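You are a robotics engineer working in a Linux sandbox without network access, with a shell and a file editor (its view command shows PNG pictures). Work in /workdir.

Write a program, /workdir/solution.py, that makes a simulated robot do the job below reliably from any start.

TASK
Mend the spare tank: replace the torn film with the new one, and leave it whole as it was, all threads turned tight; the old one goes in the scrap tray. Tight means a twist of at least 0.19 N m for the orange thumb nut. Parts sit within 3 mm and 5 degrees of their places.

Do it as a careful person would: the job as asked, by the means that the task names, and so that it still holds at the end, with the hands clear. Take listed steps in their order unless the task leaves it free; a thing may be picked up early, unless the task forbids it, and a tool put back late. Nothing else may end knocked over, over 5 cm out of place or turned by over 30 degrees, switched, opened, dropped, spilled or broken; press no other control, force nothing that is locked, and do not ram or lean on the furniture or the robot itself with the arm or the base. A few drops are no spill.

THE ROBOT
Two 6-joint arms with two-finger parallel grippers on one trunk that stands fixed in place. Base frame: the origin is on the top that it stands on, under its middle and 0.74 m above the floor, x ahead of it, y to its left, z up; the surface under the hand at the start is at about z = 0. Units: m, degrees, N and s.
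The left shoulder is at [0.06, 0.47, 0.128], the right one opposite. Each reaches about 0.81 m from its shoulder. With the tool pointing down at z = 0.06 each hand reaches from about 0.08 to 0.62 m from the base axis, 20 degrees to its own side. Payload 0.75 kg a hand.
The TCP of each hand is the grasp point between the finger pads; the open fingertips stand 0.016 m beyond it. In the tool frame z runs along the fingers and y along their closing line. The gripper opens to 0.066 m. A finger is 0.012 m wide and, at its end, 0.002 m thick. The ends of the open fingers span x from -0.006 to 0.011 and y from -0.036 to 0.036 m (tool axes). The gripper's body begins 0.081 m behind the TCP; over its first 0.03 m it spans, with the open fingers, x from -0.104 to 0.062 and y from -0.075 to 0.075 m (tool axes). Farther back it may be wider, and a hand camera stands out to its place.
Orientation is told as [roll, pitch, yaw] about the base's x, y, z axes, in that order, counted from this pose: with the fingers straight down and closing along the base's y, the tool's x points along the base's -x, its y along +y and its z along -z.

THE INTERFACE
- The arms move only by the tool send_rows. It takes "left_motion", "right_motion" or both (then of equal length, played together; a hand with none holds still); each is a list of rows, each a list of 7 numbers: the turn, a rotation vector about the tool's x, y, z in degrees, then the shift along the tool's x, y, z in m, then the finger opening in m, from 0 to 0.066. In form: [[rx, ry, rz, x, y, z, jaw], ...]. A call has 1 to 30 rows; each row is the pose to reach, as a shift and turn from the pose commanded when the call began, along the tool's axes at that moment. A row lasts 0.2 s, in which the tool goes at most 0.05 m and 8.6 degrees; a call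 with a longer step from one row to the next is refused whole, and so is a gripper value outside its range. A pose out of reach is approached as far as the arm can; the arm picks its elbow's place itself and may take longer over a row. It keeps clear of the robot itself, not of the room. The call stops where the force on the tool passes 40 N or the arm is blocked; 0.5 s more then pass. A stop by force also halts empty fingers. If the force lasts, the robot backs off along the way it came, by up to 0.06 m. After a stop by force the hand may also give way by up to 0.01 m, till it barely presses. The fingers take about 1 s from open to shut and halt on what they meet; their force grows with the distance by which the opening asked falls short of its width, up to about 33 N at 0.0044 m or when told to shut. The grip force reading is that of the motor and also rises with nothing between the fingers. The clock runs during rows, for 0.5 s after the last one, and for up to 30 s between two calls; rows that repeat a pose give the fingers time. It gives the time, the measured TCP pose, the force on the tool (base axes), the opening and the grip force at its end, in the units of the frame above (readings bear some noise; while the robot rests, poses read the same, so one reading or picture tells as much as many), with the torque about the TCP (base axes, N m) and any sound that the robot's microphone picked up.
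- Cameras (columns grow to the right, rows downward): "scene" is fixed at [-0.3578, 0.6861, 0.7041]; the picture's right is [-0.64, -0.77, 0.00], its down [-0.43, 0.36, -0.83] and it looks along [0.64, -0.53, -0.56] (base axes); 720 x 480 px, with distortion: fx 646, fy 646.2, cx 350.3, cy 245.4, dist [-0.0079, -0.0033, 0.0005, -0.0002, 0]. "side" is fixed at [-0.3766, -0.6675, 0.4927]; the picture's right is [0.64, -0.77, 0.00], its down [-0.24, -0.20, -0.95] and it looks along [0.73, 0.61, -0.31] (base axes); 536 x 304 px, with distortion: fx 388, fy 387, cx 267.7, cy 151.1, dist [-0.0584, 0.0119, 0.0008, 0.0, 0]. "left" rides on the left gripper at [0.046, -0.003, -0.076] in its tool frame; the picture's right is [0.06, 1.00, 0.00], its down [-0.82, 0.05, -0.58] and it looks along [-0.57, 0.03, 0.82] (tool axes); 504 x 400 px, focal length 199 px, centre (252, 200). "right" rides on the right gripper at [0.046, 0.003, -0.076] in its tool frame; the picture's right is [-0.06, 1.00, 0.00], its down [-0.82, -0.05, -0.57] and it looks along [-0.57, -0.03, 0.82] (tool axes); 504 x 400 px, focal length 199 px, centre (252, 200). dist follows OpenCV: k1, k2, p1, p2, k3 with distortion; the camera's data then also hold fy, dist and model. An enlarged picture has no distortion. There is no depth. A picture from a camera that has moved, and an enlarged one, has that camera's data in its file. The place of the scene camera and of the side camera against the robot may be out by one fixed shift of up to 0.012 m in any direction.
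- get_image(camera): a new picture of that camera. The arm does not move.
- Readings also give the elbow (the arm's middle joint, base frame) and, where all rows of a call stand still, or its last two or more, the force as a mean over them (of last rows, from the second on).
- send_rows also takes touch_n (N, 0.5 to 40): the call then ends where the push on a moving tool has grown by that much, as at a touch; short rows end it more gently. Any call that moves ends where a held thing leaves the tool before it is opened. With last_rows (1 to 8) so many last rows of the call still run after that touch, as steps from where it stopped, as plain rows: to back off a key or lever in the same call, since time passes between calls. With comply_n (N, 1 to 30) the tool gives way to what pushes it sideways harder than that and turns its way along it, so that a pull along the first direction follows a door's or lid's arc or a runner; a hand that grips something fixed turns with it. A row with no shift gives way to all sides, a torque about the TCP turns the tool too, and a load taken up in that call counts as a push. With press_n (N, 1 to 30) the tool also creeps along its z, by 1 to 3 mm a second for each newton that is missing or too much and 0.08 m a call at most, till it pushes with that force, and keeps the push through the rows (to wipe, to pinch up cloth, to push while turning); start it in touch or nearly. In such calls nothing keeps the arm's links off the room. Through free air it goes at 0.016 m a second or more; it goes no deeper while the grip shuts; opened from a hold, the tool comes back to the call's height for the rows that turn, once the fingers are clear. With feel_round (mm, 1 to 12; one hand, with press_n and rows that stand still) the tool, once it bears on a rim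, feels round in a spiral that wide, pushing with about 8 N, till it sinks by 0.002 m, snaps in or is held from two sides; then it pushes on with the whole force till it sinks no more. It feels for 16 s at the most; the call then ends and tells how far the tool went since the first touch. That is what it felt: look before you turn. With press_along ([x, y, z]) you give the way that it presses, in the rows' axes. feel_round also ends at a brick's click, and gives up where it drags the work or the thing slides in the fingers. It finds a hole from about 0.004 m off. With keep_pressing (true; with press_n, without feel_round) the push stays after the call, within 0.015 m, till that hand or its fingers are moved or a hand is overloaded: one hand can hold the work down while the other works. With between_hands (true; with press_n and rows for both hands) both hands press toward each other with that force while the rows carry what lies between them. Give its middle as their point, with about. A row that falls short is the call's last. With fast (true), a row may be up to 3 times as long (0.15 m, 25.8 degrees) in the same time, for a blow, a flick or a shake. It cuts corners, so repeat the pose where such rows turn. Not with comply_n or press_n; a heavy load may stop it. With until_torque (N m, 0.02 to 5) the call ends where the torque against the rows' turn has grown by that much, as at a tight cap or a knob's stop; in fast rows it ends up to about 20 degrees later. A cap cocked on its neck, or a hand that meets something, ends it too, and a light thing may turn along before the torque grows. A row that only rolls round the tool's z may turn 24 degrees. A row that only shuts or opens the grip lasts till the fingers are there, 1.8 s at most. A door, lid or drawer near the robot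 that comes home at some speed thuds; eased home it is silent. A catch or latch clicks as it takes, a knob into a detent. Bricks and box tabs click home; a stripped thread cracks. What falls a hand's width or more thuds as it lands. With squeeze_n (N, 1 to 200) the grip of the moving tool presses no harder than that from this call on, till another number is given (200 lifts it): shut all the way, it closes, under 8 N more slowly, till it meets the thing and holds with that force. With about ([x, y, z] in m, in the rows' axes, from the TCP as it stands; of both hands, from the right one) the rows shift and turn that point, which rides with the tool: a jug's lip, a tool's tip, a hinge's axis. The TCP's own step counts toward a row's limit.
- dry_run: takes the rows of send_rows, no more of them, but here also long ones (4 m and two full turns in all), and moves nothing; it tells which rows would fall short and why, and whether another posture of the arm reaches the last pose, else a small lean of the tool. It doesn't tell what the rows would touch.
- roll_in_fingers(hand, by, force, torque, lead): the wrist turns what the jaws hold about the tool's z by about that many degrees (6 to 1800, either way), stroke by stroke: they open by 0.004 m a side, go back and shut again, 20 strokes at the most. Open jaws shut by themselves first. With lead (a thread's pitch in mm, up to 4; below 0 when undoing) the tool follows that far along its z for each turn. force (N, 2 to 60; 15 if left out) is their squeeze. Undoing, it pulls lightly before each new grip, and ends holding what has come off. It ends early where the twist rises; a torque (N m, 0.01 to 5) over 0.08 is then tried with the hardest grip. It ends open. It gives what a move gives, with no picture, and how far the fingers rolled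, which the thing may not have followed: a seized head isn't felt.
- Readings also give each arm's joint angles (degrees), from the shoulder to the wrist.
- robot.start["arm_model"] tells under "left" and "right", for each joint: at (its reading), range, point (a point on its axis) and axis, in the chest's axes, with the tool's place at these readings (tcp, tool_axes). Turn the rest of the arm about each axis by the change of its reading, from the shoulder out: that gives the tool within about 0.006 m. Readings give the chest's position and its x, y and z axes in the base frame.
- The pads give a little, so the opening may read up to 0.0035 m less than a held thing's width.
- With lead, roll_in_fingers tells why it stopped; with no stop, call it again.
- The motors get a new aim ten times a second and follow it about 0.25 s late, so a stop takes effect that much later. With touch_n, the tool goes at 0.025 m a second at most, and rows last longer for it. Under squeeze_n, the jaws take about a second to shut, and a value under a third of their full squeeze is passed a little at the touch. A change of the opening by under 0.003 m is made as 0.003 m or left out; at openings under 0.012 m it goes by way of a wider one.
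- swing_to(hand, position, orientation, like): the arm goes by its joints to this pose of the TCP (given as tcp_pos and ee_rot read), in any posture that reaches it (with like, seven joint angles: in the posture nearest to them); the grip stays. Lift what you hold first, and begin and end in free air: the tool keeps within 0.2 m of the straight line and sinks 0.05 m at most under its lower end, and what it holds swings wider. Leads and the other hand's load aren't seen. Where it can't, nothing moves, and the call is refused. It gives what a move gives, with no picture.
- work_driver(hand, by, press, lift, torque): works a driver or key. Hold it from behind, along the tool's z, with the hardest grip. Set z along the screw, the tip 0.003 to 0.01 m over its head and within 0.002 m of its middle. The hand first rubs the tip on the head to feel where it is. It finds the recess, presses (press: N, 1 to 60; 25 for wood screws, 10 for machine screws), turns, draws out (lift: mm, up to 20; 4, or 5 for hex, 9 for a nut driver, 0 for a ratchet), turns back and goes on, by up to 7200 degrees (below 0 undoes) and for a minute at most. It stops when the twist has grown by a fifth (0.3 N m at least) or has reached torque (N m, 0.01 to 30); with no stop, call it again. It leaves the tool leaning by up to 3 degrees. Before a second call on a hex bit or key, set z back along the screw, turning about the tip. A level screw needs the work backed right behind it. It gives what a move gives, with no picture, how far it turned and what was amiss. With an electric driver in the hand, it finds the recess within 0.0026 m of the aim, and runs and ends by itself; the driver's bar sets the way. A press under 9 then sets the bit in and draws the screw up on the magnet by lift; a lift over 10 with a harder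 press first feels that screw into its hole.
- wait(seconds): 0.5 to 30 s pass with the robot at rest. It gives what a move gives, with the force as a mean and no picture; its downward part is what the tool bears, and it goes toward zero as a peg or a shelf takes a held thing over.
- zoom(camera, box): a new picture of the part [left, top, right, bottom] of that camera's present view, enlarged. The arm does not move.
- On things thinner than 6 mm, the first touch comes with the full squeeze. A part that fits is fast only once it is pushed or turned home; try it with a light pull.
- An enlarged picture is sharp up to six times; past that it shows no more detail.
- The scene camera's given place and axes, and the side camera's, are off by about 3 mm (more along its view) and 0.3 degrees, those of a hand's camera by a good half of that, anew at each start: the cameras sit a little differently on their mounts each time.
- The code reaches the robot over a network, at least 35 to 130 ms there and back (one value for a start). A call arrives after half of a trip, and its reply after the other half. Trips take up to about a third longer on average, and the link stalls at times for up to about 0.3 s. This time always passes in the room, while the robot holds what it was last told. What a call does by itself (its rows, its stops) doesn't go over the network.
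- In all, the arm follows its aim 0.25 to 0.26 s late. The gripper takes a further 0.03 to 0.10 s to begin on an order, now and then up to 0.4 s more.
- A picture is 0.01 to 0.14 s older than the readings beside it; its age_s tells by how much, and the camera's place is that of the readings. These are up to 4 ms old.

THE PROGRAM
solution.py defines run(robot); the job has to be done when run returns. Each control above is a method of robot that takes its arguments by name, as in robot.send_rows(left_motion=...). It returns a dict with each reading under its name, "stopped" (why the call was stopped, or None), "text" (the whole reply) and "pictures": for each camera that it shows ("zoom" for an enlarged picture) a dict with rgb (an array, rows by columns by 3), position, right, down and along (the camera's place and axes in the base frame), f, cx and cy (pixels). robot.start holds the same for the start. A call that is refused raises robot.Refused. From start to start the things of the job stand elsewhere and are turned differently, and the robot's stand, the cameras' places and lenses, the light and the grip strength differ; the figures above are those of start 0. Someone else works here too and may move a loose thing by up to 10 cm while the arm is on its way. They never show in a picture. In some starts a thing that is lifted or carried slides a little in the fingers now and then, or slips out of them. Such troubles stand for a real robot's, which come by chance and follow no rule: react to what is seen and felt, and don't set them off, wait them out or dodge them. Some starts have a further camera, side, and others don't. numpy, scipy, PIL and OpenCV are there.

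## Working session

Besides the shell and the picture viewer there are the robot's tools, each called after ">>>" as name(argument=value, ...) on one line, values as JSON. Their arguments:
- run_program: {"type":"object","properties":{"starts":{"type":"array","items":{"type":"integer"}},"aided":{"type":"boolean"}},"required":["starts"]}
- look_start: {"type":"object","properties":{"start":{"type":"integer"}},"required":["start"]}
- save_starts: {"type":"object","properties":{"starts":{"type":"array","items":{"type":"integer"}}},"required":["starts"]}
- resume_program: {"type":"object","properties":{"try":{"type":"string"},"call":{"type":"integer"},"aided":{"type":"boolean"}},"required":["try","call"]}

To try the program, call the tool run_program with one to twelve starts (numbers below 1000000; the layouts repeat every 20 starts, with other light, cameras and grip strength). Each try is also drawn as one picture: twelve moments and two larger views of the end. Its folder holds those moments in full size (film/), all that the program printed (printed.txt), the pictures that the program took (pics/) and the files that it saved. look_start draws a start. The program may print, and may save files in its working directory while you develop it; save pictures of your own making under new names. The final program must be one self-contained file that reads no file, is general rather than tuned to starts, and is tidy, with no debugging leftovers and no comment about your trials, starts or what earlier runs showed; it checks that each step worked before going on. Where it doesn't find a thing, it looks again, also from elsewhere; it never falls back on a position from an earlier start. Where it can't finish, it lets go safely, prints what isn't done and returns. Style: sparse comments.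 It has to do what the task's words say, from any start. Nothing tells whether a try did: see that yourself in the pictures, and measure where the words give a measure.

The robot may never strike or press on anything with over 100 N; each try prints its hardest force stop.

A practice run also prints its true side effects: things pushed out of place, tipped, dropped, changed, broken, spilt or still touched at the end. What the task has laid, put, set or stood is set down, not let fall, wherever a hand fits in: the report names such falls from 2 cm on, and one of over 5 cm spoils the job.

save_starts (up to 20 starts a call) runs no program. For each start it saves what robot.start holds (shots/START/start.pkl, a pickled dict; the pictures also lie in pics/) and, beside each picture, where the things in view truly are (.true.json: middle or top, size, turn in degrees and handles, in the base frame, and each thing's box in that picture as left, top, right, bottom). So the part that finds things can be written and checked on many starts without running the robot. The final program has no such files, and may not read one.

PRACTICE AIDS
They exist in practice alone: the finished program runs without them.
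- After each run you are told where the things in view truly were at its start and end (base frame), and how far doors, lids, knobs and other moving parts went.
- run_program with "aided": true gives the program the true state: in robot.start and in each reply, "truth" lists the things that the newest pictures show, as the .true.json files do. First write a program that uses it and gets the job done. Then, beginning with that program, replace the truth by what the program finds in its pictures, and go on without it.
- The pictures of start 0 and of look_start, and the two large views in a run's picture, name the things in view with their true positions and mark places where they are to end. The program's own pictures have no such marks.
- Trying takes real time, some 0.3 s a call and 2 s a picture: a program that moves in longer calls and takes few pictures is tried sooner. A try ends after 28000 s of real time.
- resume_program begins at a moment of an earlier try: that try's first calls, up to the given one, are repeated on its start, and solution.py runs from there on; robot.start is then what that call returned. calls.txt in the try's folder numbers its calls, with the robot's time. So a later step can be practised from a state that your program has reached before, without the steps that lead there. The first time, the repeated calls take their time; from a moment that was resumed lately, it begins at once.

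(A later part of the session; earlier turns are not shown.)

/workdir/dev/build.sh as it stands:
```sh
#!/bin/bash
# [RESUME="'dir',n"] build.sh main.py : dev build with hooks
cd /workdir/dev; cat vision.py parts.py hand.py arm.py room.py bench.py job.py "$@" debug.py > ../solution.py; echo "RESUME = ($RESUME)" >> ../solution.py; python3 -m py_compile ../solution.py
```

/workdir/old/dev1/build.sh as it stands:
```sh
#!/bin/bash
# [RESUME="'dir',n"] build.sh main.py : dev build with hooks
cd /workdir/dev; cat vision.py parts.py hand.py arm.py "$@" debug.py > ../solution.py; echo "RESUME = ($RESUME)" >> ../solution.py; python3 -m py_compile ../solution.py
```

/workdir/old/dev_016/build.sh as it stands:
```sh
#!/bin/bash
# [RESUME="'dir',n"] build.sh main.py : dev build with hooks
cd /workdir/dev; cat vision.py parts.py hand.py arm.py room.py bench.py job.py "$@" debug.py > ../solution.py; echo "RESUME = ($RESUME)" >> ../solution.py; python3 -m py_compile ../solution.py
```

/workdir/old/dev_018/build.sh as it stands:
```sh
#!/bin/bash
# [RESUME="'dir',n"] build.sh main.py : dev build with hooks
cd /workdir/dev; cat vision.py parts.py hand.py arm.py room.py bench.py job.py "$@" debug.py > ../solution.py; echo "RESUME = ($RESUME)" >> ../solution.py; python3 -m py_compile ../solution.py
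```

```bash
cd /workdir; cat dev/bench.py dev/debug.py dev/exp10.py; cat dev/ks.py dev/lg.sh
```

```text
# ---------------------------------------------------------------- seeing and getting about

HOVER, EMPTY = 0.092, 0.007
SEATED = (0.7, 0.7, 0.1, 0.05, 0.05, 0.4)
LYING = (4, 4, 0.5, 0.3, 0.3, 3)
STUDS = np.array([(sx * 0.0485, sy * 0.0755, 0.0) for sx, sy in CORNERS])


def hover(T):
    return T @ pose((0, 0, max(0.04, HOVER - T[2, 3]) / T[2, 2]))


def best_fits(view, part, guesses, doubt, reaches, around=()):
    """How well the part's edges fit the picture from each first guess, with its pose there; the best first."""
    found = []
    for T in guesses:
        trial = Part(part.name, part.shape, T, doubt)
        fit = Fit([view], [trial, *around], reaches)
        found.append((fit.count(trial) / max(70, fit.expected[0] + 8), fit.motion(0) @ T))
    return sorted(found, key=SCORE, reverse=True)


def register(view, arm, parts, standing, fixed):
    """Fit the parts to a hand's picture, after a search for the standing ones; if these are fixed, the hand is off."""
    firsts = [{}]
    if standing:
        distance, doubt = norm(view.eye - standing[0].T[:3, 3]), np.sqrt(np.diag(arm.cov + standing[0].cov))
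        span = min(0.045, 2.5 * np.hypot(doubt[:2].max() / 1000, np.radians(doubt[3:5].max()) * distance))
        if span > 0.004:
            motion = search(view, parts, standing, span, max(0.002, span / 12), np.arange(-3, 4) * min(3.0, doubt[5]))
            firsts.append({arm if fixed else standing[0]: motion})
    reaches = (6, 4, 2, 1, 1) if firsts[1:] or arm.held else (3, 2, 1, 1)
    fit = max((Fit([view], parts, reaches, arm, first) for first in firsts), key=Fit.count)
    if arm.held and fit.share(arm.held) < 0.55:
        fit = max(fit, Fit([view], parts, (20, 12) + reaches, arm), key=Fit.count)
    return fit


class Failure(Exception):
    """A step could not be done."""


class Bench:
    """The things and where they are; the stops that hold the tank are the landmark for all cameras."""

    def __init__(self, robot):
        self.arms = [Arm(robot, 'left'), Arm(robot, 'right')]
        self.cameras = [Camera(robot, name) for name in ('scene', 'side') if name in robot.start['pictures']]
        self.room, self.ready = Room(), []
        self.stops = Part('stops', STOPS, np.eye(4))
        self.plate = Part('plate', PLATE, np.eye(4), (0.5, 0.5, 0.02, 0.02, 0.02, 0.3))
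        self.old = Part('torn film', OLD_FILM, flat(0, 0, 0.008), SEATED)
        self.gasket = Part('gasket', GASKET, flat(0, 0, 0.012), SEATED)
        self.rim = Part('rim', RIM, flat(0, 0, 0.015), SEATED)
        self.nuts = [Part('nut', NUT, flat(x, y, 0.035), (0.5, 0.5, 0.2, 0.1, 0.1, 0.1)) for x, y, _ in STUDS]
        self.new, self.tray = Part('new film', NEW_FILM, np.eye(4)), Part('tray', TRAY, np.eye(4))
        self.tank = [self.stops, self.plate, self.old, self.gasket, self.rim, *self.nuts]
        self.table, self.loose = Part('table', GROUND, np.eye(4)), []

    def nearest(self, T):
        return min(self.arms, key=lambda arm: norm(T[:2, 3] - arm.chain.points[0, :2]))

    def check(self, arm, stopped):
        if arm.held and arm.opening < EMPTY:
            raise Failure(f'the {arm.held.name} slipped out of the fingers')
        if stopped:
            raise Failure(f'the {arm.side} arm was stopped: {stopped}')

    def rise(self, arm):
        by = HOVER - arm.T[2, 3]
        if arm.held:
            by = max(by, HOVER - 0.022 - arm.held.lowest())
        if by > 0.01:
            self.check(arm, arm.move(raised(arm.T, by), step=0.015))

    def travel(self, arm, goal, jaw=None):
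        self.rise(arm)
        way = self.room.route(arm, goal)
        if not way:
            raise Failure(f'the {arm.side} arm has no clear way')
        for T in way:
            self.check(arm, arm.move(T, jaw))

    def park(self, arm):
        goal = down(0.2, arm.sign * 0.35, 0.23)
        if arm.miss(goal) > 0.03:
            self.travel(arm, goal)

    def use(self, arm):
        """Clear the other arm away; a hand's first look is at the tank, which shows how far its readings are off."""
        self.park(self.arms[arm is self.arms[0]])
        if arm not in self.ready:
            self.ready.append(arm)
            for height in (0.2, 0.13):
                self.travel(arm, self.stops.T @ down(0.01, arm.sign * 0.07, height), WIDE)
                if not self.sight(arm, *self.tank):
                    raise Failure(f'the {arm.side} hand does not see the tank')
            if not arm.calibrated:
                arm.calibrate()

    def sight(self, arm, *sought, box=None, least=0.33):
        """Look with the hand's camera and fit all that it should see; tells whether the sought things show there."""
        view, standing = arm.look(box), [p for p in sought if p is not arm.held]
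        loose = [p for p in self.loose if p in sought or p is arm.held or norm((p.T - sought[0].T)[:3, 3]) < 0.08]
        if arm.held:
            axes = block_diag(arm.T[:3, :3], arm.T[:3, :3])
            arm.held.cov = axes @ np.diag(np.square(GRIPS[arm.held.shape].play)) @ axes.T
        at_tank = bool(standing) and standing[0] in self.tank
        fit = register(view, arm, self.tank + loose, standing, at_tank)
        # The glossy rim shows some edges wherever it is laid, so it proves nothing.
        marks = [p for p in self.tank if p is not self.rim]
        if fit.share(*marks) < 0.15 and at_tank:
            arm.cov = arm.cov + np.diag([200, 200, 16, 1, 1, 4])
            fit = register(view, arm, self.tank + loose, self.tank, True)
            if fit.share(*marks) < 0.25:
                return False
        elif fit.share(*marks) < 0.15 and fit.count(*self.tank):
            fit = register(view, arm, loose, standing, False)
        seen = fit.count(*sought) >= 20 and fit.share(*sought) > (0.42 if fit.count(*sought) < 100 else least)
        if seen:
            fit.accept()
        return seen

    def lookouts(self, near):
        """Pictures from above the table, the nearest to the given pose first."""
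        poses = [down(x, y, 0.29) for x in (0.36, 0.2) for y in (-0.45, -0.2, 0.2, 0.45)]
        poses += [down(0.06, s * 0.24, 0.29, -s * 90) for s in (-1, 1)] + [down(0.44, s * 0.35, 0.27) for s in (-1, 1)]
        for T in sorted(poses, key=lambda T: norm((T - near)[:2, 3])):
            arm = self.nearest(T)
            if not any(a.held for a in self.arms) and self.room.ease(arm, [T]) > 0.01 and self.room.route(arm, T):
                self.park(self.arms[arm is self.arms[0]])
                self.travel(arm, T, WIDE)
                yield arm.look()

    def survey(self):
        """Find the tank, the leaflet and the bare table."""
        for arm in self.arms:
            x, y, z = arm.T[:3, 3]
            self.check(arm, arm.move(down(min(x, 0.2), y, max(z, 0.25))))
            self.park(arm)
            arm.calibrate()
        views = {camera: [camera.first, camera.look()] for camera in self.cameras}
        fixed = [view for pair in views.values() for view in pair]
        bodies = [(p.shape, p.T) for p in self.tank]
        for view in chain(fixed, self.lookouts(flat(0.25, 0))):
            score, T = spot([view], bodies, [ORANGE, RED, YELLOW], (0.25, 0), (0.3, 0.35), range(-30, 31, 6), 1)[0]
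            if score > 0.42:
                break
        else:
            raise Failure('the tank was not found')
        arm = self.nearest(T)
        self.shift(T)
        arm.cov[:2, :2], arm.cov[5, 5] = np.eye(2) * 300, 16
        self.use(arm)
        back = flat(*(arm.raw - arm.T)[:2, 3])
        self.shift(back)
        arm.correct(back)
        for camera, pair in views.items():
            fit = Fit(pair[:1], self.tank, (8, 4, 3), camera, {camera: search(pair[0], self.tank, self.tank, 0.04, 0.003)})
            if fit.share(*self.tank) > 0.4:
                camera.correct(inv(fit.motion(-1)))
                for view in pair:
                    view.move(camera.motion)
        for view in fixed:
            self.room.add_table(view)
        self.find_leaflet(fixed)

    def shift(self, motion):
        for part in self.tank:
            part.T = motion @ part.T

    def disturb(self):
        """Allow for the play of the tank in its stops and of its layers on the studs."""
        for part in self.tank[1:]:
            part.loosen((0.6, 0.6, 0, 0, 0, 0.4))

    def find_leaflet(self, views):
        more = self.lookouts(self.stops.T @ flat(0.2, 0))
        for _ in range(4):
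            score, T = spot(views, [(LEAFLET_FOOT, np.eye(4))], [WHITE], (0.4, 0), (0.25, 0.3), range(-20, 21, 2), 1, True)[0]
            trials = [Part('leaflet', LEAFLET, T @ flat(0, dy) @ LEAFLET_SLOPE, (15, 25, 0.1, 0.1, 0.1, 3))
                      for dy in (0, -0.04, 0.04, -0.08, 0.08)]
            fit = max((Fit(views, [trial], (25, 12, 6, 3)) for trial in trials), key=lambda fit: fit.matched[0])
            if score > 0.15 and fit.share(*fit.parts) > 0.35:
                leaflet = fit.parts[0]
                leaflet.T = fit.motion(0) @ leaflet.T
                self.room.leaflet = leaflet
                self.room.wall = max(leaflet.T[0, 3] + 0.2, PLAN[0, :, 0][self.room.bare.sum(0) > 25].max(initial=0) + 0.01)
                return
            views = views + list(islice(more, 2))

    def others(self, part):
        return [p for p in self.tank + self.loose if p is not part]

    def candidates(self, view, part, near, within, floors=(0.0,)):
        """Places in the picture that may be the part, the likeliest first: [(likeness, pose), ...]."""
        for thing in (self.room.leaflet, *(arm.held for arm in self.arms)):
            if thing:
                view.hide(thing.shape, thing.T)
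        body, colour = [(part.shape, np.eye(4))], COLOURS[part.shape]
        if part.shape is NUT:
            for twin in self.others(part):
                if twin.shape is NUT:
                    view.hide(NUT, twin.T)
            return [(score, T) for score, T in spot([view], body, [colour], near, within, [0]) if score > 0.25]
        if part is self.tray:
            view.hide(KEEP_CLEAR, self.stops.T)
        found = []
        for floor in floors:
            for score, T in spot([view], body, [colour], near, within, range(-90, 90, 6), 2, colour >= BLACK, floor):
                if score > 0.17:
                    likeness, T = best_fits(view, part, [T], (10, 10, 5, 2, 2, 4), (25, 15, 8, 4, 2))[0]
                    found.append((likeness * min(1, 2 * score), T))
        return sorted(found, key=SCORE, reverse=True)

    def find(self, part):
        """Look for a loose thing, in the fixed cameras and then from above, and make sure of it from close by."""
        known = part in self.loose
        if known and self.confirm(part, part.T):
            return
        at_hand = [camera.look() for camera in self.cameras] + [arm.look() for arm in self.arms]
        tried = []
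        for views in chain([at_hand], ([view] for view in self.lookouts(part.T))):
            found = [c for view in views for c in self.candidates(view, part, (0.25, 0), (0.4, 0.68)) if self.room.on_table(c[1])]
            found.sort(key=lambda c: known * norm((c[1] - part.T)[:2, 3]) - c[0])
            for likeness, T in found[:3]:
                if likeness > 0.2 and sum(norm((T - other)[:2, 3]) < 0.04 for other in tried) < 1 + (likeness > 0.5):
                    tried.append(T)
                    if self.confirm(part, T):
                        self.loose += [part] * (not known)
                        return
        raise Failure(f'the {part.name} was not found')

    def go_over(self, T, height):
        """Bring a hand's camera over a place; gives that arm, or None."""
        arm = next((arm for arm in self.arms if arm.held), self.nearest(T))
        load = arm.held and (arm.held.shape, arm.hold)
        yaws = sorted(yaw_of(T) + np.array([0, 180]), key=lambda yaw: abs(wrap(yaw - tool_yaw(arm.T))))
        for back, yaw, z in product((0.04 if load else 0.012, 0.08), yaws + [yaw + 90 for yaw in yaws], (height, 0.29)):
            goal = down(*T[:2, 3], z, yaw) @ flat(back, 0)
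            if self.room.ease(arm, [goal], load) > 0.015:
                self.use(arm)
                if self.room.route(arm, goal):
                    self.travel(arm, goal, None if load else WIDE)
                    return arm
        return None

    def confirm(self, part, T):
        """Look from above for the part near a pose, and take its pose in all six ways from there."""
        nut, height = part.shape is NUT, 0.27 if part is self.tray else 0.22
        floors = (0.0,) if part is self.tray or part not in self.loose else (0.0, 0.022, 0.045)
        likeness = 0.0
        for _ in range(3):
            arm = self.go_over(T, height)
            if not arm:
                break
            if norm((T - self.stops.T)[:2, 3]) < 0.22:
                self.sight(arm, *self.tank)
            view, before = arm.look(), T
            if not arm.held:
                self.room.add_table(view)
            found = self.candidates(view, part, T[:2, 3], (0.14, 0.14), floors)
            if not found:
                return False
            T = found[0][1]
            if nut and height > 0.2:
                T, height = flat(*self.nut_guesses(view, part, T)[0][:2, 3]), 0.115
                continue
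            if nut:
                middle = np.clip(view.project(apply(T, KNOB)), 42, view.size - 43)
                likeness, T = self.nut_pose(arm.look(np.r_[middle - 42, middle + 42]), part, T)
            elif part is self.tray:
                guesses = [T @ flat(x, y) for x, y in product((0, -0.02, 0.02), repeat=2)]
                likeness, T = best_fits(view, part, guesses, (10, 10, 3, 1, 1, 4), (15, 8, 4, 2))[0]
            else:
                leans = [turn(x=x, y=y) for x, y in ((0, 0), (-14, 0), (14, 0), (0, -18), (0, 18))]
                guesses = [P @ pose(rotation=R) for _, P in found[:2] for R in leans[:1 if found[0][0] > 0.85 else 5]]
                likeness, T = best_fits(view, part, guesses, (10, 10, 10, 6, 6, 4), (20, 12, 8, 4, 2, 1))[0]
            if likeness > 0.7 or norm((T - before)[:2, 3]) < 0.02:
                break
        if likeness > 0.46:
            part.set(T @ flat(0, 0, 0, 180 * (abs(wrap(yaw_of(T) - yaw_of(part.T))) > 90)), (3, 3, 3, 2, 2, 2))
        return likeness > 0.46

    def nut_guesses(self, view, nut, T):
        """The ways in which a nut can rest on whatever lies in its line of sight."""
        ray = apply(T, KNOB) - view.eye
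        bodies = [(p.shape, p.T) for p in self.others(nut) + [self.table]]
        guesses = []
        for tilt, step in ((0, 360), (180, 360), (34, 45), (90, 20)):
            eye = view.eye - apply(nut_resting(tilt), KNOB)
            foot = eye + cast(eye, ray[None], bodies)[0][0] * ray
            guesses += [flat(*foot, yaw) @ nut_resting(tilt) for yaw in range(0, 360, step)]
        return guesses

    def nut_pose(self, view, nut, T):
        """The likeness and the pose of a nut in a close-up."""
        orange = colour_scores(view.smooth)[..., ORANGE]
        pixels, knob = np.indices(orange.shape)[::-1].transpose(1, 2, 0), apply(T, KNOB)
        middle, depth = view.project(knob), view.depth(knob)
        for _ in range(4):
            weight = orange * (np.linalg.norm(pixels - middle, axis=2) < 0.018 * view.f / depth) + 1e-9
            middle = (pixels * weight[..., None]).sum((0, 1)) / weight.sum()
        guesses = self.nut_guesses(view, nut, pose(view.eye + depth * view.rays(middle) - KNOB))
        found = best_fits(view, nut, guesses, (5, 5, 4, 6, 6, 15), (5, 3, 2))
        around = [Part(p.name, p.shape, p.T) for p in self.others(nut) if norm((p.T - T)[:2, 3]) < 0.13]
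        likeness, T = best_fits(view, nut, [T for _, T in found[:5]], (3, 3, 2, 4, 4, 10), (2, 2, 1, 1), around)[0]
        return likeness * all(norm((p.T - T)[:3, 3]) > 0.018 for p in around if p.shape is NUT), T


# ======== development hooks ========
import re, pickle, os, time, traceback, inspect
np.set_printoptions(precision=4, suppress=True, linewidth=170)
_LOG = []
_state = dict(n=0, fits=0, t=0, truth={})
def L(*a):
    with open('log.txt', 'a') as f: print(re.sub(r' +', ' ', ' '.join(map(str, ('[%d %.0fs]' % (_state['n'], _state['t']), *a)))).replace('[ ', '[').replace(', ', ' '), file=f)
def P6(T): return '(%.1f %.1f %.1f|%.1f %.1f %.1f)' % (*(T[:3, 3] * 1000), *Rotation.from_matrix(T[:3, :3] if T[2, 2] > 0 else T[:3, :3] @ DOWN).as_euler('xyz', degrees=True))
def draw(view, bodies, s=1.5, edges=None):
    im = cv2.resize(np.clip(view.rgb * 1.2, 0, 255).astype(np.uint8)[..., ::-1], None, fx=s, fy=s, interpolation=cv2.INTER_CUBIC)
    cs, _ = cv2.findContours(cv2.resize(view.hidden, None, fx=s, fy=s, interpolation=cv2.INTER_NEAREST), cv2.RETR_LIST, cv2.CHAIN_APPROX_NONE)
    cv2.drawContours(im, cs, -1, (255, 255, 0), 1)
    if not bodies: return im
    P, N, a, b, o = (edges or outline)(view, bodies)
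    if len(P) == 0: return im
    px = view.project(P); tol = max(1, .4e-3 * view.f / np.median(view.depth(P))); seen, q = find_edges(view, P, N, a, b, round(2 * tol))
    for p, e, qq in zip(px, seen, q):
        cv2.circle(im, tuple(((p + .5) * s * 16 - 8).astype(int)), 16, (0, 255, 0) if qq > .25 and norm(p - e) < tol else (255, 0, 255), -1, cv2.LINE_AA, 4)
    return im
_Fit = Fit
_FITS = []
_view_init = View.__init__
def _vi(self, picture): _view_init(self, picture); self.call = _state['n']
View.__init__ = _vi
class Fit(_Fit):
    def __init__(self, views, parts, *a, **kw):
        _Fit.__init__(self, views, parts, *a, **kw)
        if 'edges' not in kw and getattr(views[0], 'call', None):
            v = views[0]; names = {id(s): n for n, s in globals().items() if isinstance(s, Shape)}
            _FITS.append(dict(call=v.call, eye=v.eye, axes=v.axes, hidden=cv2.imencode('.png', v.hidden)[1], parts=[(p.name, names[id(p.shape)], p.T.copy(), p.cov.copy(), h) for p, h in zip(self.parts, self.held)], arm=self.arm and (self.arm.T, self.arm.cov), reaches=a[0], first={self.movers.index(k): M for k, M in (a[2] if len(a) > 2 else {}).items()}, x=self.x, matched=self.matched, expected=self.expected, who=inspect.stack(0)[1].function))
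        _state['fits'] += 1
        who = '<'.join(f.function for f in inspect.stack(0)[1:3])
        name = 'f%04d_%03d' % (_state['n'], _state['fits'])
        L('fit', name, who, ' '.join('%s %d/%d' % (p.name[:4], m, e) + (' ' + P6(self.motion(i) @ p.T) if e and (np.abs(self.x[i]).max() > .25 or self.held[i]) else '') for i, (p, m, e) in enumerate(zip(self.parts, self.matched, self.expected)) if e), 'arm', self.x[-1].round(2) if self.arm else '')
        if DRAW and not (who.endswith("nut_pose") and len(a[0]) == 3):
            ims = [draw(v, [(p.shape, self.apparent(i) @ p.T) for i, p in enumerate(self.parts)], edges=kw.get('edges')) for v in views]
            h = max(i.shape[0] for i in ims)
            cv2.imwrite(name + '.jpg', np.hstack([cv2.copyMakeBorder(i, 0, h - i.shape[0], 0, 0, cv2.BORDER_CONSTANT) for i in ims]), [cv2.IMWRITE_JPEG_QUALITY, 85])
DRAW = False
def _enc(o):
    out = {k: v for k, v in o.items() if k != 'pictures'}
    out['pictures'] = {c: dict(p, rgb=cv2.imencode('.png', p['rgb'])[1]) for c, p in o.get('pictures', {}).items()}
    return out
def _dec(o):
    return dict(o, pictures={c: dict(p, rgb=cv2.imdecode(p['rgb'], 1)) for c, p in o['pictures'].items()})
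def _truth(o):
    new = {}
    for t in o.get('truth') or []: new.setdefault(t['name'], []).append(t)
    for n, ts in new.items():
        text = ' '.join('(%.0f %.0f %.0f y%.0f t%.0f)' % (*(np.array(t['centre']) * 1000), t['yaw'], t['tilt']) for t in ts if 'centre' in t)
        if text != _state['truth'].get(n, (0, 0))[1]: L('   TRUTH', n, text)
        _state['truth'][n] = ts, text
class _Spy:
    def __init__(self, robot):
        self._r = robot; self.start = robot.start; self.Refused = robot.Refused; self._old = []
        if RESUME:
            old, start = pickle.load(open('/workdir/runs/%s/log.pkl' % RESUME[0], 'rb'))
            self._old = old[:RESUME[1]]; self.start = _dec(start)
            if len(RESUME) > 2:
                _LOG.extend(self._old); _state['n'] = len(self._old)
                self.start = dict(self.start, **{k: v for k, v in robot.start.items() if k.startswith(('left', 'right', 'truth'))})
    def __getattr__(self, name):
        def call(**kw):
            global DRAW
            _state['n'] += 1
            DRAW = _state['n'] >= len(self._old) or DRAW_ALL
            if _state['n'] <= len(self._old):
                oname, okw, o = self._old[_state['n'] - 1]
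                assert oname == name and ('left_motion' in kw) == ('left_motion' in okw), ('replay diverged', _state['n'], name, oname)
                o = _dec(o); kw = okw
            else:
                try: o = getattr(self._r, name)(**kw)
                except self._r.Refused as e:
                    L('REFUSED', name, str(e)[:300], kw); raise
            _state['t'] = o.get('time_s', _state['t'])
            _LOG.append((name, kw, _enc(o)))
            if name not in ('get_image', 'zoom'):
                side = kw.get('hand') or ('left' if 'left_motion' in kw else 'right')
                extra = [l for l in o['text'].split('\n') if not l.startswith(('left', 'right', 'chest', 'time_s'))]
                opts = {k: v for k, v in kw.items() if not k.endswith('_motion') and k != 'hand'}
                if side + '_tcp_pos' in o:
                    L(name[:4], side[0], len(kw.get(side + '_motion', [])), opts or '', (np.array(o[side + '_tcp_pos']) * 1000).round(1), o[side + '_ee_rot'], 'F', o[side + '_ft_force'], 'Tz', o[side + '_wrist_torque'][2], 'op %.1f' % (o[side + '_opening'] * 1000), o[side + '_grip_force'], (o["stopped"] or "")[8:17].replace("in ", "STOP "), " | ".join(e[:200] for e in extra if not e.startswith("stopped")), (o["stopped"] or "").split(": ")[-1][:0 if "as was asked" in (o["stopped"] or "") else 90], '<'.join([f.function for f in inspect.stack(0)[2:7] if f.function not in ('follow', 'move')][:2]))
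                else: L(name, o['text'][:300])
            _truth(o)
            return o
        return call
def truth(name): return _state['truth'][name][0]
_run = run
def run(robot):
    spy = _Spy(robot)
    _truth(spy.start)
    t0 = time.time(); __import__("warnings").simplefilter("ignore")
    try: _run(spy)
    except Exception:
        L(traceback.format_exc()); print(traceback.format_exc().strip().split('\n')[-1][:200])
    finally:
        L('real time %.0f, cpu %.0f' % (time.time() - t0, time.process_time()))
        pickle.dump((_LOG, _enc(spy.start)), open('log.pkl', 'wb')); pickle.dump(_FITS, open('fits.pkl', 'wb'))
DRAW_ALL = False


# nut drop drill
_set_down = Hands.set_down
_drill = dict(left=0, rng=None)
def _dropping(self, arm, base, goal):
    rng = _drill['rng']
    if _drill['left'] and inspect.stack(0)[1].function == 'carry':
        _drill['left'] -= 1
        for _ in range(200):
            p = self.stops.T[:3, 3] + (rng.uniform(-0.13, 0.1), arm.sign * rng.uniform(0, 0.22), 0)
            lean = rng.choice([0, 0, 40, 55]) * rng.choice([-1, 1])
            T = down(p[0], p[1], rng.uniform(0.09, 0.13), tool_yaw(arm.T) + rng.uniform(-40, 40)) @ pose(rotation=turn(y=lean))
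            if self.room.ease(arm, [T]) > 0.03 and apply(T, BODY)[:, 2].min() > 0.07: break
        self.travel(arm, T)
        L('DROP', P6(T))
        arm.grip(0.04); arm.grip(0.0)
        if abs(lean) > 0:
            part, arm.held = arm.held, None
            arm.move(down(*T[:3, 3], tool_yaw(T))); arm.held = part; arm.read(dict(zip([arm.side + k for k in ('_tcp_pos', '_ee_rot', '_joint angles', '_opening', '_wrist_torque')], [_LOG[-1][2][arm.side + k] for k in ('_tcp_pos', '_ee_rot', '_joint angles', '_opening', '_wrist_torque')])))
        self.check(arm, None)
    return _set_down(self, arm, base, goal)
Hands.set_down = _dropping
def _steps(self):
    _drill['rng'] = rng = np.random.default_rng(int(abs(self.arms[0].raw[0, 3]) * 1e6))
    k = int(rng.integers(4)); nut = self.nuts[k]
    def off():
        _drill['left'] = 5
        self.bring(nut, self.table, None, self.set_down, [self.nearest(self.plate.T @ flat(*STUDS[k]))])
    def on():
        self.bring(nut, self.plate, flat(*STUDS[k][:2], NUT_FREE), self.screw_on, [self.nearest(self.plate.T @ flat(*STUDS[k]))])
    return [('prepare', self.prepare), ('off', off), ('on', on), ('clear', self.clear)]
Job.steps = _steps
import sys,re,glob
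# key lines of a run, with the truth of things that are not at their first place
for d in sorted(glob.glob('/workdir/runs/%s*'%sys.argv[1])):
    print('==',d[-11:]); last=None; lo,hi=(int(sys.argv[2]),int(sys.argv[3])) if len(sys.argv)>3 else (0,1e9); pend=None; best=[]
    def flush():
        global best
        if best:
            n,t=max(best); print('   ',t,'of',len(best))
        best=[]
    for l in open(d+'/log.txt'):
        m=re.match(r'\[(\d+) (\d+)s\] +(.*)',l)
        if not m or not lo<=int(m[1])<=hi: continue
        n,t=m[1],m[3]
        if t.startswith('TRUTH'):
            if 'nut' in t:
                ps=[p for p in re.findall(r'\((\S+) (\S+) (\S+) y(\S+) t(\S+)\)',t) if not(p[2] in('42','43') and p[4]=='0')]
                if ps: pend='nut '+' '.join('(%s %s %s y%s t%s)'%p for p in ps)
            continue
        f=re.match(r'fit f\d+_(\d+) best_fits?<(?:confirm|nut_pose) (\S+) (\d+)/(\d+) ?(.*) arm',t)
        if f: best.append((int(f[3])/(int(f[4])+8),'%s confirm f%s %s %s/%s %s'%(n,f[1],f[2],f[3],f[4],f[5]))); continue
        flush()
        if re.match('DROP|DRAG|TROUBLE|RELAY|CARRY|STEP|GAVE',t):
            print(n,t[:200],'| true',pend)
#!/bin/bash
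# lg.sh run from to [width]
awk -F'[][ ]' -v a=$2 -v b=$3 '/^\[/ && $2>=a && $2<=b' /workdir/runs/$1*/log.txt | sed -e "s/{'touch_n': \([0-9]*\)}/t\1/; s/{'until_torque': \([0-9.]*\)}/u\1/; s/orange thumb //; s/fit f[0-9]*_/f/; s/-0\.0\([ |)]\)/0\1/g; s/ 0\.0\([ |)]\)/ 0\1/g" | cut -c1-${4:-230}
```

```bash
cd /workdir; dev/build.sh && tail -3 solution.py
```

```text
        pickle.dump((_LOG, _enc(spy.start)), open('log.pkl', 'wb')); pickle.dump(_FITS, open('fits.pkl', 'wb'))
DRAW_ALL = False
RESUME = ()
```

>>> run_program(starts=[80,81,82,83,84,85,86,87,88,89,90,91], aided=true)

```text
start 80: the program ran to its end; ended at 1424 s after 766 calls; force stops 0; side effects: none; picture: runs/020_start80/film.png
truly, at the start (base frame, m): new film middle [0.47, -0.322, 0.01], turned 95.0 degrees; red gasket middle [0.24, 0.06, 0.021], turned -90.0 degrees; black tank rim middle [0.24, 0.06, 0.025], turned -90.0 degrees; orange thumb nut middle [0.191, 0.136, 0.042], turned -90.0 degrees; orange thumb nut middle [0.191, -0.015, 0.042], turned -90.0 degrees; orange thumb nut middle [0.288, 0.136, 0.042], turned -90.0 degrees; orange thumb nut middle [0.288, -0.015, 0.042], turned -90.0 degrees; torn film middle [0.24, 0.06, 0.018], turned -90.0 degrees; scrap top [0.365, 0.43, 0.004], turned -90.0 degrees; leaflet middle [0.449, 0.053, 0.133], turned -87.0 degrees; steel bottom plate middle [0.24, 0.06, 0.024], turned -90.0 degrees; wooden rest middle [0.35, -0.28, 0.004], turned -90.0 degrees; scrap tray middle [0.365, 0.43, 0.015], turned -90.0 degrees
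truly, at the end (base frame, m): new film middle [0.24, 0.06, 0.018], turned 90.0 degrees; red gasket middle [0.24, 0.061, 0.021], turned -91.0 degrees; black tank rim middle [0.241, 0.061, 0.025], turned -90.0 degrees; orange thumb nut middle [0.192, 0.136, 0.042], turned -103.0 degrees; orange thumb nut middle [0.191, -0.015, 0.042], turned -120.0 degrees; orange thumb nut middle [0.289, 0.135, 0.042], turned -102.0 degrees; orange thumb nut middle [0.288, -0.016, 0.042], turned 136.0 degrees; torn film middle [0.368, 0.43, 0.014], turned -89.0 degrees; scrap top [0.365, 0.43, 0.004], turned -90.0 degrees; wooden rest middle [0.35, -0.28, 0.004], turned -90.0 degrees; scrap tray middle [0.365, 0.43, 0.015], turned -90.0 degrees; steel bottom plate middle [0.24, 0.06, 0.024], turned -90.0 degrees; leaflet middle [0.449, 0.053, 0.133], turned -87.0 degrees
The tank is mended and the torn film lies in the scrap tray.

start 81: the program ran to its end; ended at 1432 s after 804 calls; force stops 0; side effects: none; picture: runs/020_start81/film.png
truly, at the start (base frame, m): new film middle [0.369, -0.35, 0.016], turned -167.0 degrees; red gasket middle [0.24, 0.01, 0.021], turned -90.0 degrees; black tank rim middle [0.24, 0.01, 0.025], turned -90.0 degrees; orange thumb nut middle [0.191, 0.086, 0.042], turned -90.0 degrees; orange thumb nut middle [0.191, -0.065, 0.042], turned -90.0 degrees; orange thumb nut middle [0.288, 0.086, 0.042], turned -90.0 degrees; orange thumb nut middle [0.288, -0.065, 0.042], turned -90.0 degrees; torn film middle [0.24, 0.01, 0.018], turned -90.0 degrees; scrap top [0.365, 0.38, 0.004], turned -90.0 degrees; leaflet middle [0.496, -0.011, 0.133], turned -94.0 degrees; steel bottom plate middle [0.24, 0.01, 0.024], turned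 -90.0 degrees; wooden rest middle [0.35, -0.33, 0.004], turned -90.0 degrees; scrap tray middle [0.365, 0.38, 0.015], turned -90.0 degrees
truly, at the end (base frame, m): new film middle [0.239, 0.01, 0.018], turned -90.0 degrees; red gasket middle [0.24, 0.01, 0.021], turned -90.0 degrees; black tank rim middle [0.239, 0.01, 0.025], turned -90.0 degrees; orange thumb nut middle [0.191, 0.085, 0.042], turned -100.0 degrees; orange thumb nut middle [0.191, -0.066, 0.042], turned -108.0 degrees; orange thumb nut middle [0.288, 0.085, 0.042], turned 15.0 degrees; orange thumb nut middle [0.288, -0.066, 0.042], turned -135.0 degrees; torn film middle [0.366, 0.378, 0.014], turned -90.0 degrees; scrap top [0.365, 0.38, 0.004], turned -90.0 degrees; wooden rest middle [0.35, -0.33, 0.004], turned -90.0 degrees; scrap tray middle [0.365, 0.38, 0.015], turned -90.0 degrees; steel bottom plate middle [0.24, 0.009, 0.024], turned -90.0 degrees
Trying again: the nut is not where it was.
The tank is mended and the torn film lies in the scrap tray.

start 82: the program ran to its end; ended at 1478 s after 795 calls; force stops 0; side effects: none; picture: runs/020_start82/film.png
truly, at the start (base frame, m): new film middle [0.195, -0.148, 0.014], turned 61.0 degrees; red gasket middle [0.19, 0.11, 0.021], turned -90.0 degrees; black tank rim middle [0.19, 0.11, 0.025], turned -90.0 degrees; orange thumb nut middle [0.141, 0.186, 0.042], turned -90.0 degrees; orange thumb nut middle [0.141, 0.035, 0.042], turned -90.0 degrees; orange thumb nut middle [0.238, 0.186, 0.042], turned -90.0 degrees; orange thumb nut middle [0.238, 0.035, 0.042], turned -90.0 degrees; torn film middle [0.19, 0.11, 0.018], turned -90.0 degrees; scrap top [0.315, 0.48, 0.004], turned -90.0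 degrees; leaflet middle [0.424, 0.082, 0.133], turned -87.0 degrees; steel bottom plate middle [0.19, 0.11, 0.024], turned -90.0 degrees; scrap tray middle [0.315, 0.48, 0.015], turned -90.0 degrees; wooden rest middle [0.3, -0.23, 0.004], turned -90.0 degrees
truly, at the end (base frame, m): new film middle [0.189, 0.111, 0.018], turned 90.0 degrees; red gasket middle [0.19, 0.111, 0.021], turned -90.0 degrees; black tank rim middle [0.189, 0.111, 0.025], turned -90.0 degrees; orange thumb nut middle [0.141, 0.186, 0.042], turned -159.0 degrees; orange thumb nut middle [0.141, 0.035, 0.042], turned -93.0 degrees; orange thumb nut middle [0.238, 0.186, 0.042], turned 55.0 degrees; orange thumb nut middle [0.238, 0.035, 0.042], turned -110.0 degrees; torn film middle [0.314, 0.481, 0.014], turned -90.0 degrees; scrap top [0.315, 0.48, 0.004], turned -90.0 degrees; wooden rest middle [0.3, -0.23, 0.004], turned -90.0 degrees; scrap tray middle [0.315, 0.48, 0.015], turned -90.0 degrees; steel bottom plate middle [0.19, 0.111, 0.024], turned -90.0 degrees; leaflet middle [0.424, 0.082, 0.133], turned -87.0 degrees
The tank is mended and the torn film lies in the scrap tray.

start 83: the program ran to its end; ended at 1471 s after 828 calls; force stops 0; side effects: none; picture: runs/020_start83/film.png
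truly, at the start (base frame, m): new film middle [0.084, -0.252, 0.015], turned 10.0 degrees; red gasket middle [0.14, 0.01, 0.021], turned -90.0 degrees; black tank rim middle [0.14, 0.01, 0.025], turned -90.0 degrees; orange thumb nut middle [0.091, 0.086, 0.042], turned -90.0 degrees; orange thumb nut middle [0.092, -0.065, 0.042], turned -90.0 degrees; orange thumb nut middle [0.188, 0.086, 0.042], turned -90.0 degrees; orange thumb nut middle [0.189, -0.065, 0.042], turned -90.0 degrees; torn film middle [0.14, 0.01, 0.018], turned -90.0 degrees; scrap top [0.265, 0.38, 0.004], turned -90.0 degrees; leaflet middle [0.387, 0.001, 0.133], turned -93.0 degrees; scrap tray middle [0.265, 0.38, 0.015], turned -90.0 degrees; steel bottom plate middle [0.14, 0.01, 0.024], turned -90.0 degrees; wooden rest middle [0.186, -0.3, 0.004], turned -86.0 degrees
truly, at the end (base frame, m): new film middle [0.14, 0.011, 0.018], turned -91.0 degrees; red gasket middle [0.14, 0.01, 0.021], turned -91.0 degrees; black tank rim middle [0.139, 0.01, 0.025], turned -90.0 degrees; orange thumb nut middle [0.092, 0.086, 0.042], turned 176.0 degrees; orange thumb nut middle [0.091, -0.065, 0.042], turned 149.0 degrees; orange thumb nut middle [0.189, 0.086, 0.042], turned -133.0 degrees; orange thumb nut middle [0.188, -0.065, 0.042], turned 179.0 degrees; torn film middle [0.262, 0.378, 0.014], turned -91.0 degrees; scrap top [0.265, 0.38, 0.004], turned -90.0 degrees; wooden rest middle [0.186, -0.3, 0.004], turned -86.0 degrees; scrap tray middle [0.265, 0.38, 0.015], turned -90.0 degrees; leaflet middle [0.387, 0.001, 0.133], turned -93.0 degrees; steel bottom plate middle [0.14, 0.01, 0.024], turned -90.0 degrees
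Trying again: the nut is not where it was.
The tank is mended and the torn film lies in the scrap tray.

start 84: the program ran to its end; ended at 1466 s after 832 calls; force stops 0; side effects: none; picture: runs/020_start84/film.png
truly, at the start (base frame, m): new film middle [0.258, -0.429, 0.017], turned 95.0 degrees; red gasket middle [0.14, 0.01, 0.021], turned -90.0 degrees; black tank rim middle [0.14, 0.01, 0.025], turned -90.0 degrees; orange thumb nut middle [0.091, 0.086, 0.042], turned -90.0 degrees; orange thumb nut middle [0.092, -0.065, 0.042], turned -90.0 degrees; orange thumb nut middle [0.188, 0.086, 0.042], turned -90.0 degrees; orange thumb nut middle [0.189, -0.065, 0.042], turned -90.0 degrees; torn film middle [0.14, 0.01, 0.018], turned -90.0 degrees; scrap top [0.265, 0.38, 0.004], turned -90.0 degrees; leaflet middle [0.379, -0.009, 0.133], turned -94.0 degrees; steel bottom plate middle [0.14, 0.01, 0.024], turned -90.0 degrees; wooden rest middle [0.25, -0.33, 0.004], turned -90.0 degrees; scrap tray middle [0.265, 0.38, 0.015], turned -90.0 degrees
truly, at the end (base frame, m): new film middle [0.14, 0.01, 0.018], turned 90.0 degrees; red gasket middle [0.139, 0.01, 0.021], turned -90.0 degrees; black tank rim middle [0.139, 0.011, 0.025], turned -90.0 degrees; orange thumb nut middle [0.092, 0.086, 0.042], turned 119.0 degrees; orange thumb nut middle [0.091, -0.065, 0.042], turned -18.0 degrees; orange thumb nut middle [0.189, 0.086, 0.042], turned -89.0 degrees; orange thumb nut middle [0.188, -0.065, 0.042], turned -136.0 degrees; torn film middle [0.265, 0.38, 0.014], turned -90.0 degrees; scrap top [0.265, 0.38, 0.004], turned -90.0 degrees; wooden rest middle [0.25, -0.33, 0.004], turned -90.0 degrees; scrap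 tray middle [0.265, 0.38, 0.015], turned -90.0 degrees; leaflet middle [0.379, -0.009, 0.133], turned -94.0 degrees; steel bottom plate middle [0.14, 0.01, 0.024], turned -90.0 degrees
The tank is mended and the torn film lies in the scrap tray.

start 85: the program ran to its end; ended at 1520 s after 809 calls; force stops 0; side effects: none; picture: runs/020_start85/film.png
truly, at the start (base frame, m): new film middle [0.051, -0.244, 0.01], turned 167.0 degrees; red gasket middle [0.14, -0.04, 0.021], turned -90.0 degrees; black tank rim middle [0.14, -0.04, 0.025], turned -90.0 degrees; orange thumb nut middle [0.091, 0.036, 0.042], turned -90.0 degrees; orange thumb nut middle [0.092, -0.115, 0.042], turned -90.0 degrees; orange thumb nut middle [0.188, 0.036, 0.042], turned -90.0 degrees; orange thumb nut middle [0.189, -0.115, 0.042], turned -90.0 degrees; torn film middle [0.14, -0.04, 0.018], turned -90.0 degrees; scrap top [0.265, 0.33, 0.004], turned -90.0 degrees; leaflet middle [0.401, -0.053, 0.133], turned -93.0 degrees; steel bottom plate middle [0.14, -0.04, 0.024], turned -90.0 degrees; wooden rest middle [0.25, -0.38, 0.004], turned -90.0 degrees; scrap tray middle [0.265, 0.33, 0.015], turned -90.0 degrees
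truly, at the end (base frame, m): new film middle [0.14, -0.039, 0.018], turned 90.0 degrees; red gasket middle [0.139, -0.04, 0.021], turned -90.0 degrees; black tank rim middle [0.139, -0.04, 0.025], turned -90.0 degrees; orange thumb nut middle [0.092, 0.036, 0.042], turned 75.0 degrees; orange thumb nut middle [0.091, -0.115, 0.042], turned -49.0 degrees; orange thumb nut middle [0.189, 0.035, 0.042], turned -81.0 degrees; orange thumb nut middle [0.188, -0.116, 0.042], turned 17.0 degrees; torn film middle [0.267, 0.33, 0.014], turned -90.0 degrees; scrap top [0.265, 0.33, 0.004], turned -90.0 degrees; wooden rest middle [0.25, -0.38, 0.004], turned -90.0 degrees; scrap tray middle [0.265, 0.33, 0.015], turned -90.0 degrees; steel bottom plate middle [0.14, -0.04, 0.024], turned -90.0 degrees; leaflet middle [0.401, -0.053, 0.133], turned -93.0 degrees
The tank is mended and the torn film lies in the scrap tray.

start 86: the program ran to its end; ended at 1468 s after 826 calls; force stops 0; side effects: none; picture: runs/020_start86/film.png
truly, at the start (base frame, m): new film middle [0.049, -0.204, 0.01], turned 10.0 degrees; red gasket middle [0.14, 0.06, 0.021], turned -90.0 degrees; black tank rim middle [0.14, 0.06, 0.025], turned -90.0 degrees; orange thumb nut middle [0.091, 0.136, 0.042], turned -90.0 degrees; orange thumb nut middle [0.091, -0.015, 0.042], turned -90.0 degrees; orange thumb nut middle [0.188, 0.136, 0.042], turned -90.0 degrees; orange thumb nut middle [0.188, -0.015, 0.042], turned -90.0 degrees; torn film middle [0.14, 0.06, 0.018], turned -90.0 degrees; scrap top [0.265, 0.43, 0.004], turned -90.0 degrees; leaflet middle [0.393, 0.063, 0.133], turned -93.0 degrees; steel bottom plate middle [0.14, 0.06, 0.024], turned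 -90.0 degrees; scrap tray middle [0.265, 0.43, 0.015], turned -90.0 degrees; wooden rest middle [0.25, -0.28, 0.004], turned -90.0 degrees
truly, at the end (base frame, m): new film middle [0.14, 0.06, 0.018], turned -91.0 degrees; red gasket middle [0.14, 0.06, 0.021], turned -91.0 degrees; black tank rim middle [0.14, 0.06, 0.025], turned -91.0 degrees; orange thumb nut middle [0.092, 0.136, 0.042], turned -142.0 degrees; orange thumb nut middle [0.091, -0.015, 0.042], turned -161.0 degrees; orange thumb nut middle [0.189, 0.135, 0.042], turned -119.0 degrees; orange thumb nut middle [0.188, -0.016, 0.042], turned -102.0 degrees; torn film middle [0.261, 0.426, 0.014], turned -91.0 degrees; scrap top [0.265, 0.43, 0.004], turned -90.0 degrees; wooden rest middle [0.25, -0.28, 0.004], turned -90.0 degrees; scrap tray middle [0.265, 0.43, 0.015], turned -90.0 degrees; leaflet middle [0.393, 0.063, 0.133], turned -93.0 degrees; steel bottom plate middle [0.14, 0.06, 0.024], turned -90.0 degrees
Trying again: the nut slipped out of the fingers.
The tank is mended and the torn film lies in the scrap tray.

start 87: the program ran to its end; ended at 1339 s after 778 calls; force stops 0; side effects: none; picture: runs/020_start87/film.png
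truly, at the start (base frame, m): new film middle [0.287, -0.284, 0.018], turned -75.0 degrees; red gasket middle [0.24, 0.11, 0.021], turned -90.0 degrees; black tank rim middle [0.24, 0.11, 0.025], turned -90.0 degrees; orange thumb nut middle [0.191, 0.186, 0.042], turned -90.0 degrees; orange thumb nut middle [0.191, 0.035, 0.042], turned -90.0 degrees; orange thumb nut middle [0.288, 0.186, 0.042], turned -90.0 degrees; orange thumb nut middle [0.288, 0.035, 0.042], turned -90.0 degrees; torn film middle [0.24, 0.11, 0.018], turned -90.0 degrees; scrap top [0.365, 0.48, 0.004], turned -90.0 degrees; leaflet middle [0.463, 0.113, 0.133], turned -91.0 degrees; steel bottom plate middle [0.24, 0.11, 0.024], turned -90.0 degrees; scrap tray middle [0.365, 0.48, 0.015], turned -90.0 degrees; wooden rest middle [0.324, -0.297, 0.004], turned -109.0 degrees
truly, at the end (base frame, m): new film middle [0.24, 0.11, 0.018], turned -90.0 degrees; red gasket middle [0.239, 0.112, 0.021], turned -90.0 degrees; black tank rim middle [0.239, 0.112, 0.025], turned -90.0 degrees; orange thumb nut middle [0.191, 0.186, 0.042], turned -145.0 degrees; orange thumb nut middle [0.191, 0.035, 0.042], turned -129.0 degrees; orange thumb nut middle [0.288, 0.186, 0.042], turned -154.0 degrees; orange thumb nut middle [0.288, 0.035, 0.042], turned -142.0 degrees; torn film middle [0.367, 0.475, 0.014], turned -91.0 degrees; scrap top [0.365, 0.48, 0.004], turned -90.0 degrees; wooden rest middle [0.324, -0.297, 0.004], turned -109.0 degrees; scrap tray middle [0.365, 0.48, 0.015], turned -90.0 degrees; steel bottom plate middle [0.24, 0.111, 0.024], turned -90.0 degrees; leaflet middle [0.463, 0.113, 0.133], turned -91.0 degrees
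The tank is mended and the torn film lies in the scrap tray.

start 88: the program ran to its end; ended at 1472 s after 829 calls; force stops 0; side effects: none; picture: runs/020_start88/film.png
truly, at the start (base frame, m): new film middle [0.264, -0.312, 0.015], turned -25.0 degrees; red gasket middle [0.14, 0.11, 0.021], turned -90.0 degrees; black tank rim middle [0.14, 0.11, 0.025], turned -90.0 degrees; orange thumb nut middle [0.091, 0.186, 0.042], turned -90.0 degrees; orange thumb nut middle [0.091, 0.035, 0.042], turned -90.0 degrees; orange thumb nut middle [0.188, 0.186, 0.042], turned -90.0 degrees; orange thumb nut middle [0.188, 0.035, 0.042], turned -90.0 degrees; torn film middle [0.14, 0.11, 0.018], turned -90.0 degrees; scrap top [0.265, 0.48, 0.004], turned -90.0 degrees; leaflet middle [0.383, 0.105, 0.133], turned -90.0 degrees; steel bottom plate middle [0.14, 0.11, 0.024], turned -90.0 degrees; scrap tray middle [0.265, 0.48, 0.015], turned -90.0 degrees; wooden rest middle [0.183, -0.256, 0.004], turned -93.0 degrees
truly, at the end (base frame, m): new film middle [0.141, 0.112, 0.018], turned -90.0 degrees; red gasket middle [0.14, 0.111, 0.021], turned -90.0 degrees; black tank rim middle [0.14, 0.111, 0.025], turned -90.0 degrees; orange thumb nut middle [0.092, 0.186, 0.042], turned -159.0 degrees; orange thumb nut middle [0.092, 0.035, 0.042], turned 41.0 degrees; orange thumb nut middle [0.189, 0.186, 0.042], turned 163.0 degrees; orange thumb nut middle [0.189, 0.035, 0.042], turned -107.0 degrees; torn film middle [0.265, 0.478, 0.014], turned -90.0 degrees; scrap top [0.265, 0.48, 0.004], turned -90.0 degrees; wooden rest middle [0.183, -0.256, 0.004], turned -93.0 degrees; scrap tray middle [0.265, 0.48, 0.015], turned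 -90.0 degrees; leaflet middle [0.383, 0.105, 0.133], turned -90.0 degrees; steel bottom plate middle [0.14, 0.111, 0.024], turned -90.0 degrees
Trying again: the torn film slipped out of the fingers.
Trying again: the rim slipped out of the fingers.
The tank is mended and the torn film lies in the scrap tray.

start 89: the program ran to its end; ended at 1432 s after 790 calls; force stops 0; side effects: none; picture: runs/020_start89/film.png
truly, at the start (base frame, m): new film middle [0.103, -0.219, 0.01], turned -11.0 degrees; red gasket middle [0.14, 0.06, 0.021], turned -90.0 degrees; black tank rim middle [0.14, 0.06, 0.025], turned -90.0 degrees; orange thumb nut middle [0.091, 0.136, 0.042], turned -90.0 degrees; orange thumb nut middle [0.091, -0.015, 0.042], turned -90.0 degrees; orange thumb nut middle [0.188, 0.136, 0.042], turned -90.0 degrees; orange thumb nut middle [0.188, -0.015, 0.042], turned -90.0 degrees; torn film middle [0.14, 0.06, 0.018], turned -90.0 degrees; scrap top [0.265, 0.43, 0.004], turned -90.0 degrees; leaflet middle [0.354, 0.039, 0.133], turned -89.0 degrees; steel bottom plate middle [0.14, 0.06, 0.024], turned -90.0 degrees; scrap tray middle [0.265, 0.43, 0.015], turned -90.0 degrees; wooden rest middle [0.25, -0.28, 0.004], turned -90.0 degrees
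truly, at the end (base frame, m): new film middle [0.139, 0.06, 0.018], turned -90.0 degrees; red gasket middle [0.14, 0.059, 0.021], turned -90.0 degrees; black tank rim middle [0.14, 0.06, 0.025], turned -90.0 degrees; orange thumb nut middle [0.092, 0.136, 0.042], turned -149.0 degrees; orange thumb nut middle [0.091, -0.015, 0.042], turned 71.0 degrees; orange thumb nut middle [0.189, 0.135, 0.042], turned -95.0 degrees; orange thumb nut middle [0.188, -0.016, 0.042], turned -110.0 degrees; torn film middle [0.266, 0.43, 0.014], turned -90.0 degrees; scrap top [0.265, 0.43, 0.004], turned -90.0 degrees; wooden rest middle [0.25, -0.28, 0.004], turned -90.0 degrees; scrap tray middle [0.265, 0.43, 0.015], turned -90.0 degrees; steel bottom plate middle [0.14, 0.06, 0.024], turned -90.0 degrees; leaflet middle [0.354, 0.039, 0.133], turned -89.0 degrees
The tank is mended and the torn film lies in the scrap tray.

start 90: the program ran to its end; ended at 1471 s after 821 calls; force stops 0; side effects: none; picture: runs/020_start90/film.png
truly, at the start (base frame, m): new film middle [0.366, -0.274, 0.018], turned 106.0 degrees; red gasket middle [0.24, 0.06, 0.021], turned -90.0 degrees; black tank rim middle [0.24, 0.06, 0.025], turned -90.0 degrees; orange thumb nut middle [0.191, 0.136, 0.042], turned -90.0 degrees; orange thumb nut middle [0.192, -0.015, 0.042], turned -90.0 degrees; orange thumb nut middle [0.288, 0.136, 0.042], turned -90.0 degrees; orange thumb nut middle [0.289, -0.015, 0.042], turned -90.0 degrees; torn film middle [0.24, 0.06, 0.018], turned -90.0 degrees; scrap top [0.365, 0.43, 0.004], turned -90.0 degrees; leaflet middle [0.444, 0.068, 0.133], turned -91.0 degrees; steel bottom plate middle [0.24, 0.06, 0.024], turned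 -90.0 degrees; scrap tray middle [0.365, 0.43, 0.015], turned -90.0 degrees; wooden rest middle [0.322, -0.277, 0.004], turned -83.0 degrees
truly, at the end (base frame, m): new film middle [0.241, 0.06, 0.018], turned 90.0 degrees; red gasket middle [0.24, 0.06, 0.021], turned -91.0 degrees; black tank rim middle [0.239, 0.06, 0.025], turned -91.0 degrees; orange thumb nut middle [0.192, 0.136, 0.042], turned -130.0 degrees; orange thumb nut middle [0.191, -0.015, 0.042], turned -105.0 degrees; orange thumb nut middle [0.289, 0.135, 0.042], turned -128.0 degrees; orange thumb nut middle [0.288, -0.016, 0.042], turned -156.0 degrees; torn film middle [0.363, 0.429, 0.014], turned -90.0 degrees; scrap top [0.365, 0.43, 0.004], turned -90.0 degrees; wooden rest middle [0.322, -0.277, 0.004], turned -83.0 degrees; scrap tray middle [0.365, 0.43, 0.015], turned -90.0 degrees; steel bottom plate middle [0.24, 0.06, 0.024], turned -90.0 degrees; leaflet middle [0.444, 0.068, 0.133], turned -91.0 degrees
The tank is mended and the torn film lies in the scrap tray.

start 91: the program ran to its end; ended at 1400 s after 745 calls; force stops 0; side effects: none; picture: runs/020_start91/film.png
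truly, at the start (base frame, m): new film middle [0.144, -0.212, 0.01], turned 172.0 degrees; red gasket middle [0.24, 0.06, 0.021], turned -90.0 degrees; black tank rim middle [0.24, 0.06, 0.025], turned -90.0 degrees; orange thumb nut middle [0.191, 0.136, 0.042], turned -90.0 degrees; orange thumb nut middle [0.192, -0.015, 0.042], turned -90.0 degrees; orange thumb nut middle [0.288, 0.136, 0.042], turned -90.0 degrees; orange thumb nut middle [0.289, -0.015, 0.042], turned -90.0 degrees; torn film middle [0.24, 0.06, 0.018], turned -90.0 degrees; scrap top [0.365, 0.43, 0.004], turned -90.0 degrees; steel bottom plate middle [0.24, 0.06, 0.024], turned -90.0 degrees; leaflet middle [0.503, 0.06, 0.133], turned -90.0 degrees; scrap tray middle [0.365, 0.43, 0.015], turned -90.0 degrees; wooden rest middle [0.35, -0.28, 0.004], turned -90.0 degrees
truly, at the end (base frame, m): new film middle [0.239, 0.06, 0.018], turned 90.0 degrees; red gasket middle [0.24, 0.06, 0.021], turned -90.0 degrees; black tank rim middle [0.24, 0.059, 0.025], turned -90.0 degrees; orange thumb nut middle [0.191, 0.135, 0.042], turned -106.0 degrees; orange thumb nut middle [0.191, -0.016, 0.042], turned -109.0 degrees; orange thumb nut middle [0.288, 0.135, 0.042], turned -98.0 degrees; orange thumb nut middle [0.288, -0.016, 0.042], turned -151.0 degrees; torn film middle [0.365, 0.432, 0.014], turned -89.0 degrees; scrap top [0.365, 0.43, 0.004], turned -90.0 degrees; wooden rest middle [0.35, -0.28, 0.004], turned -90.0 degrees; scrap tray middle [0.365, 0.43, 0.015], turned -90.0 degrees; steel bottom plate middle [0.24, 0.06, 0.024], turned -90.0 degrees; leaflet middle [0.503, 0.06, 0.133], turned -90.0 degrees
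Trying again: the nut slipped out of the fingers.
The tank is mended and the torn film lies in the scrap tray.
```

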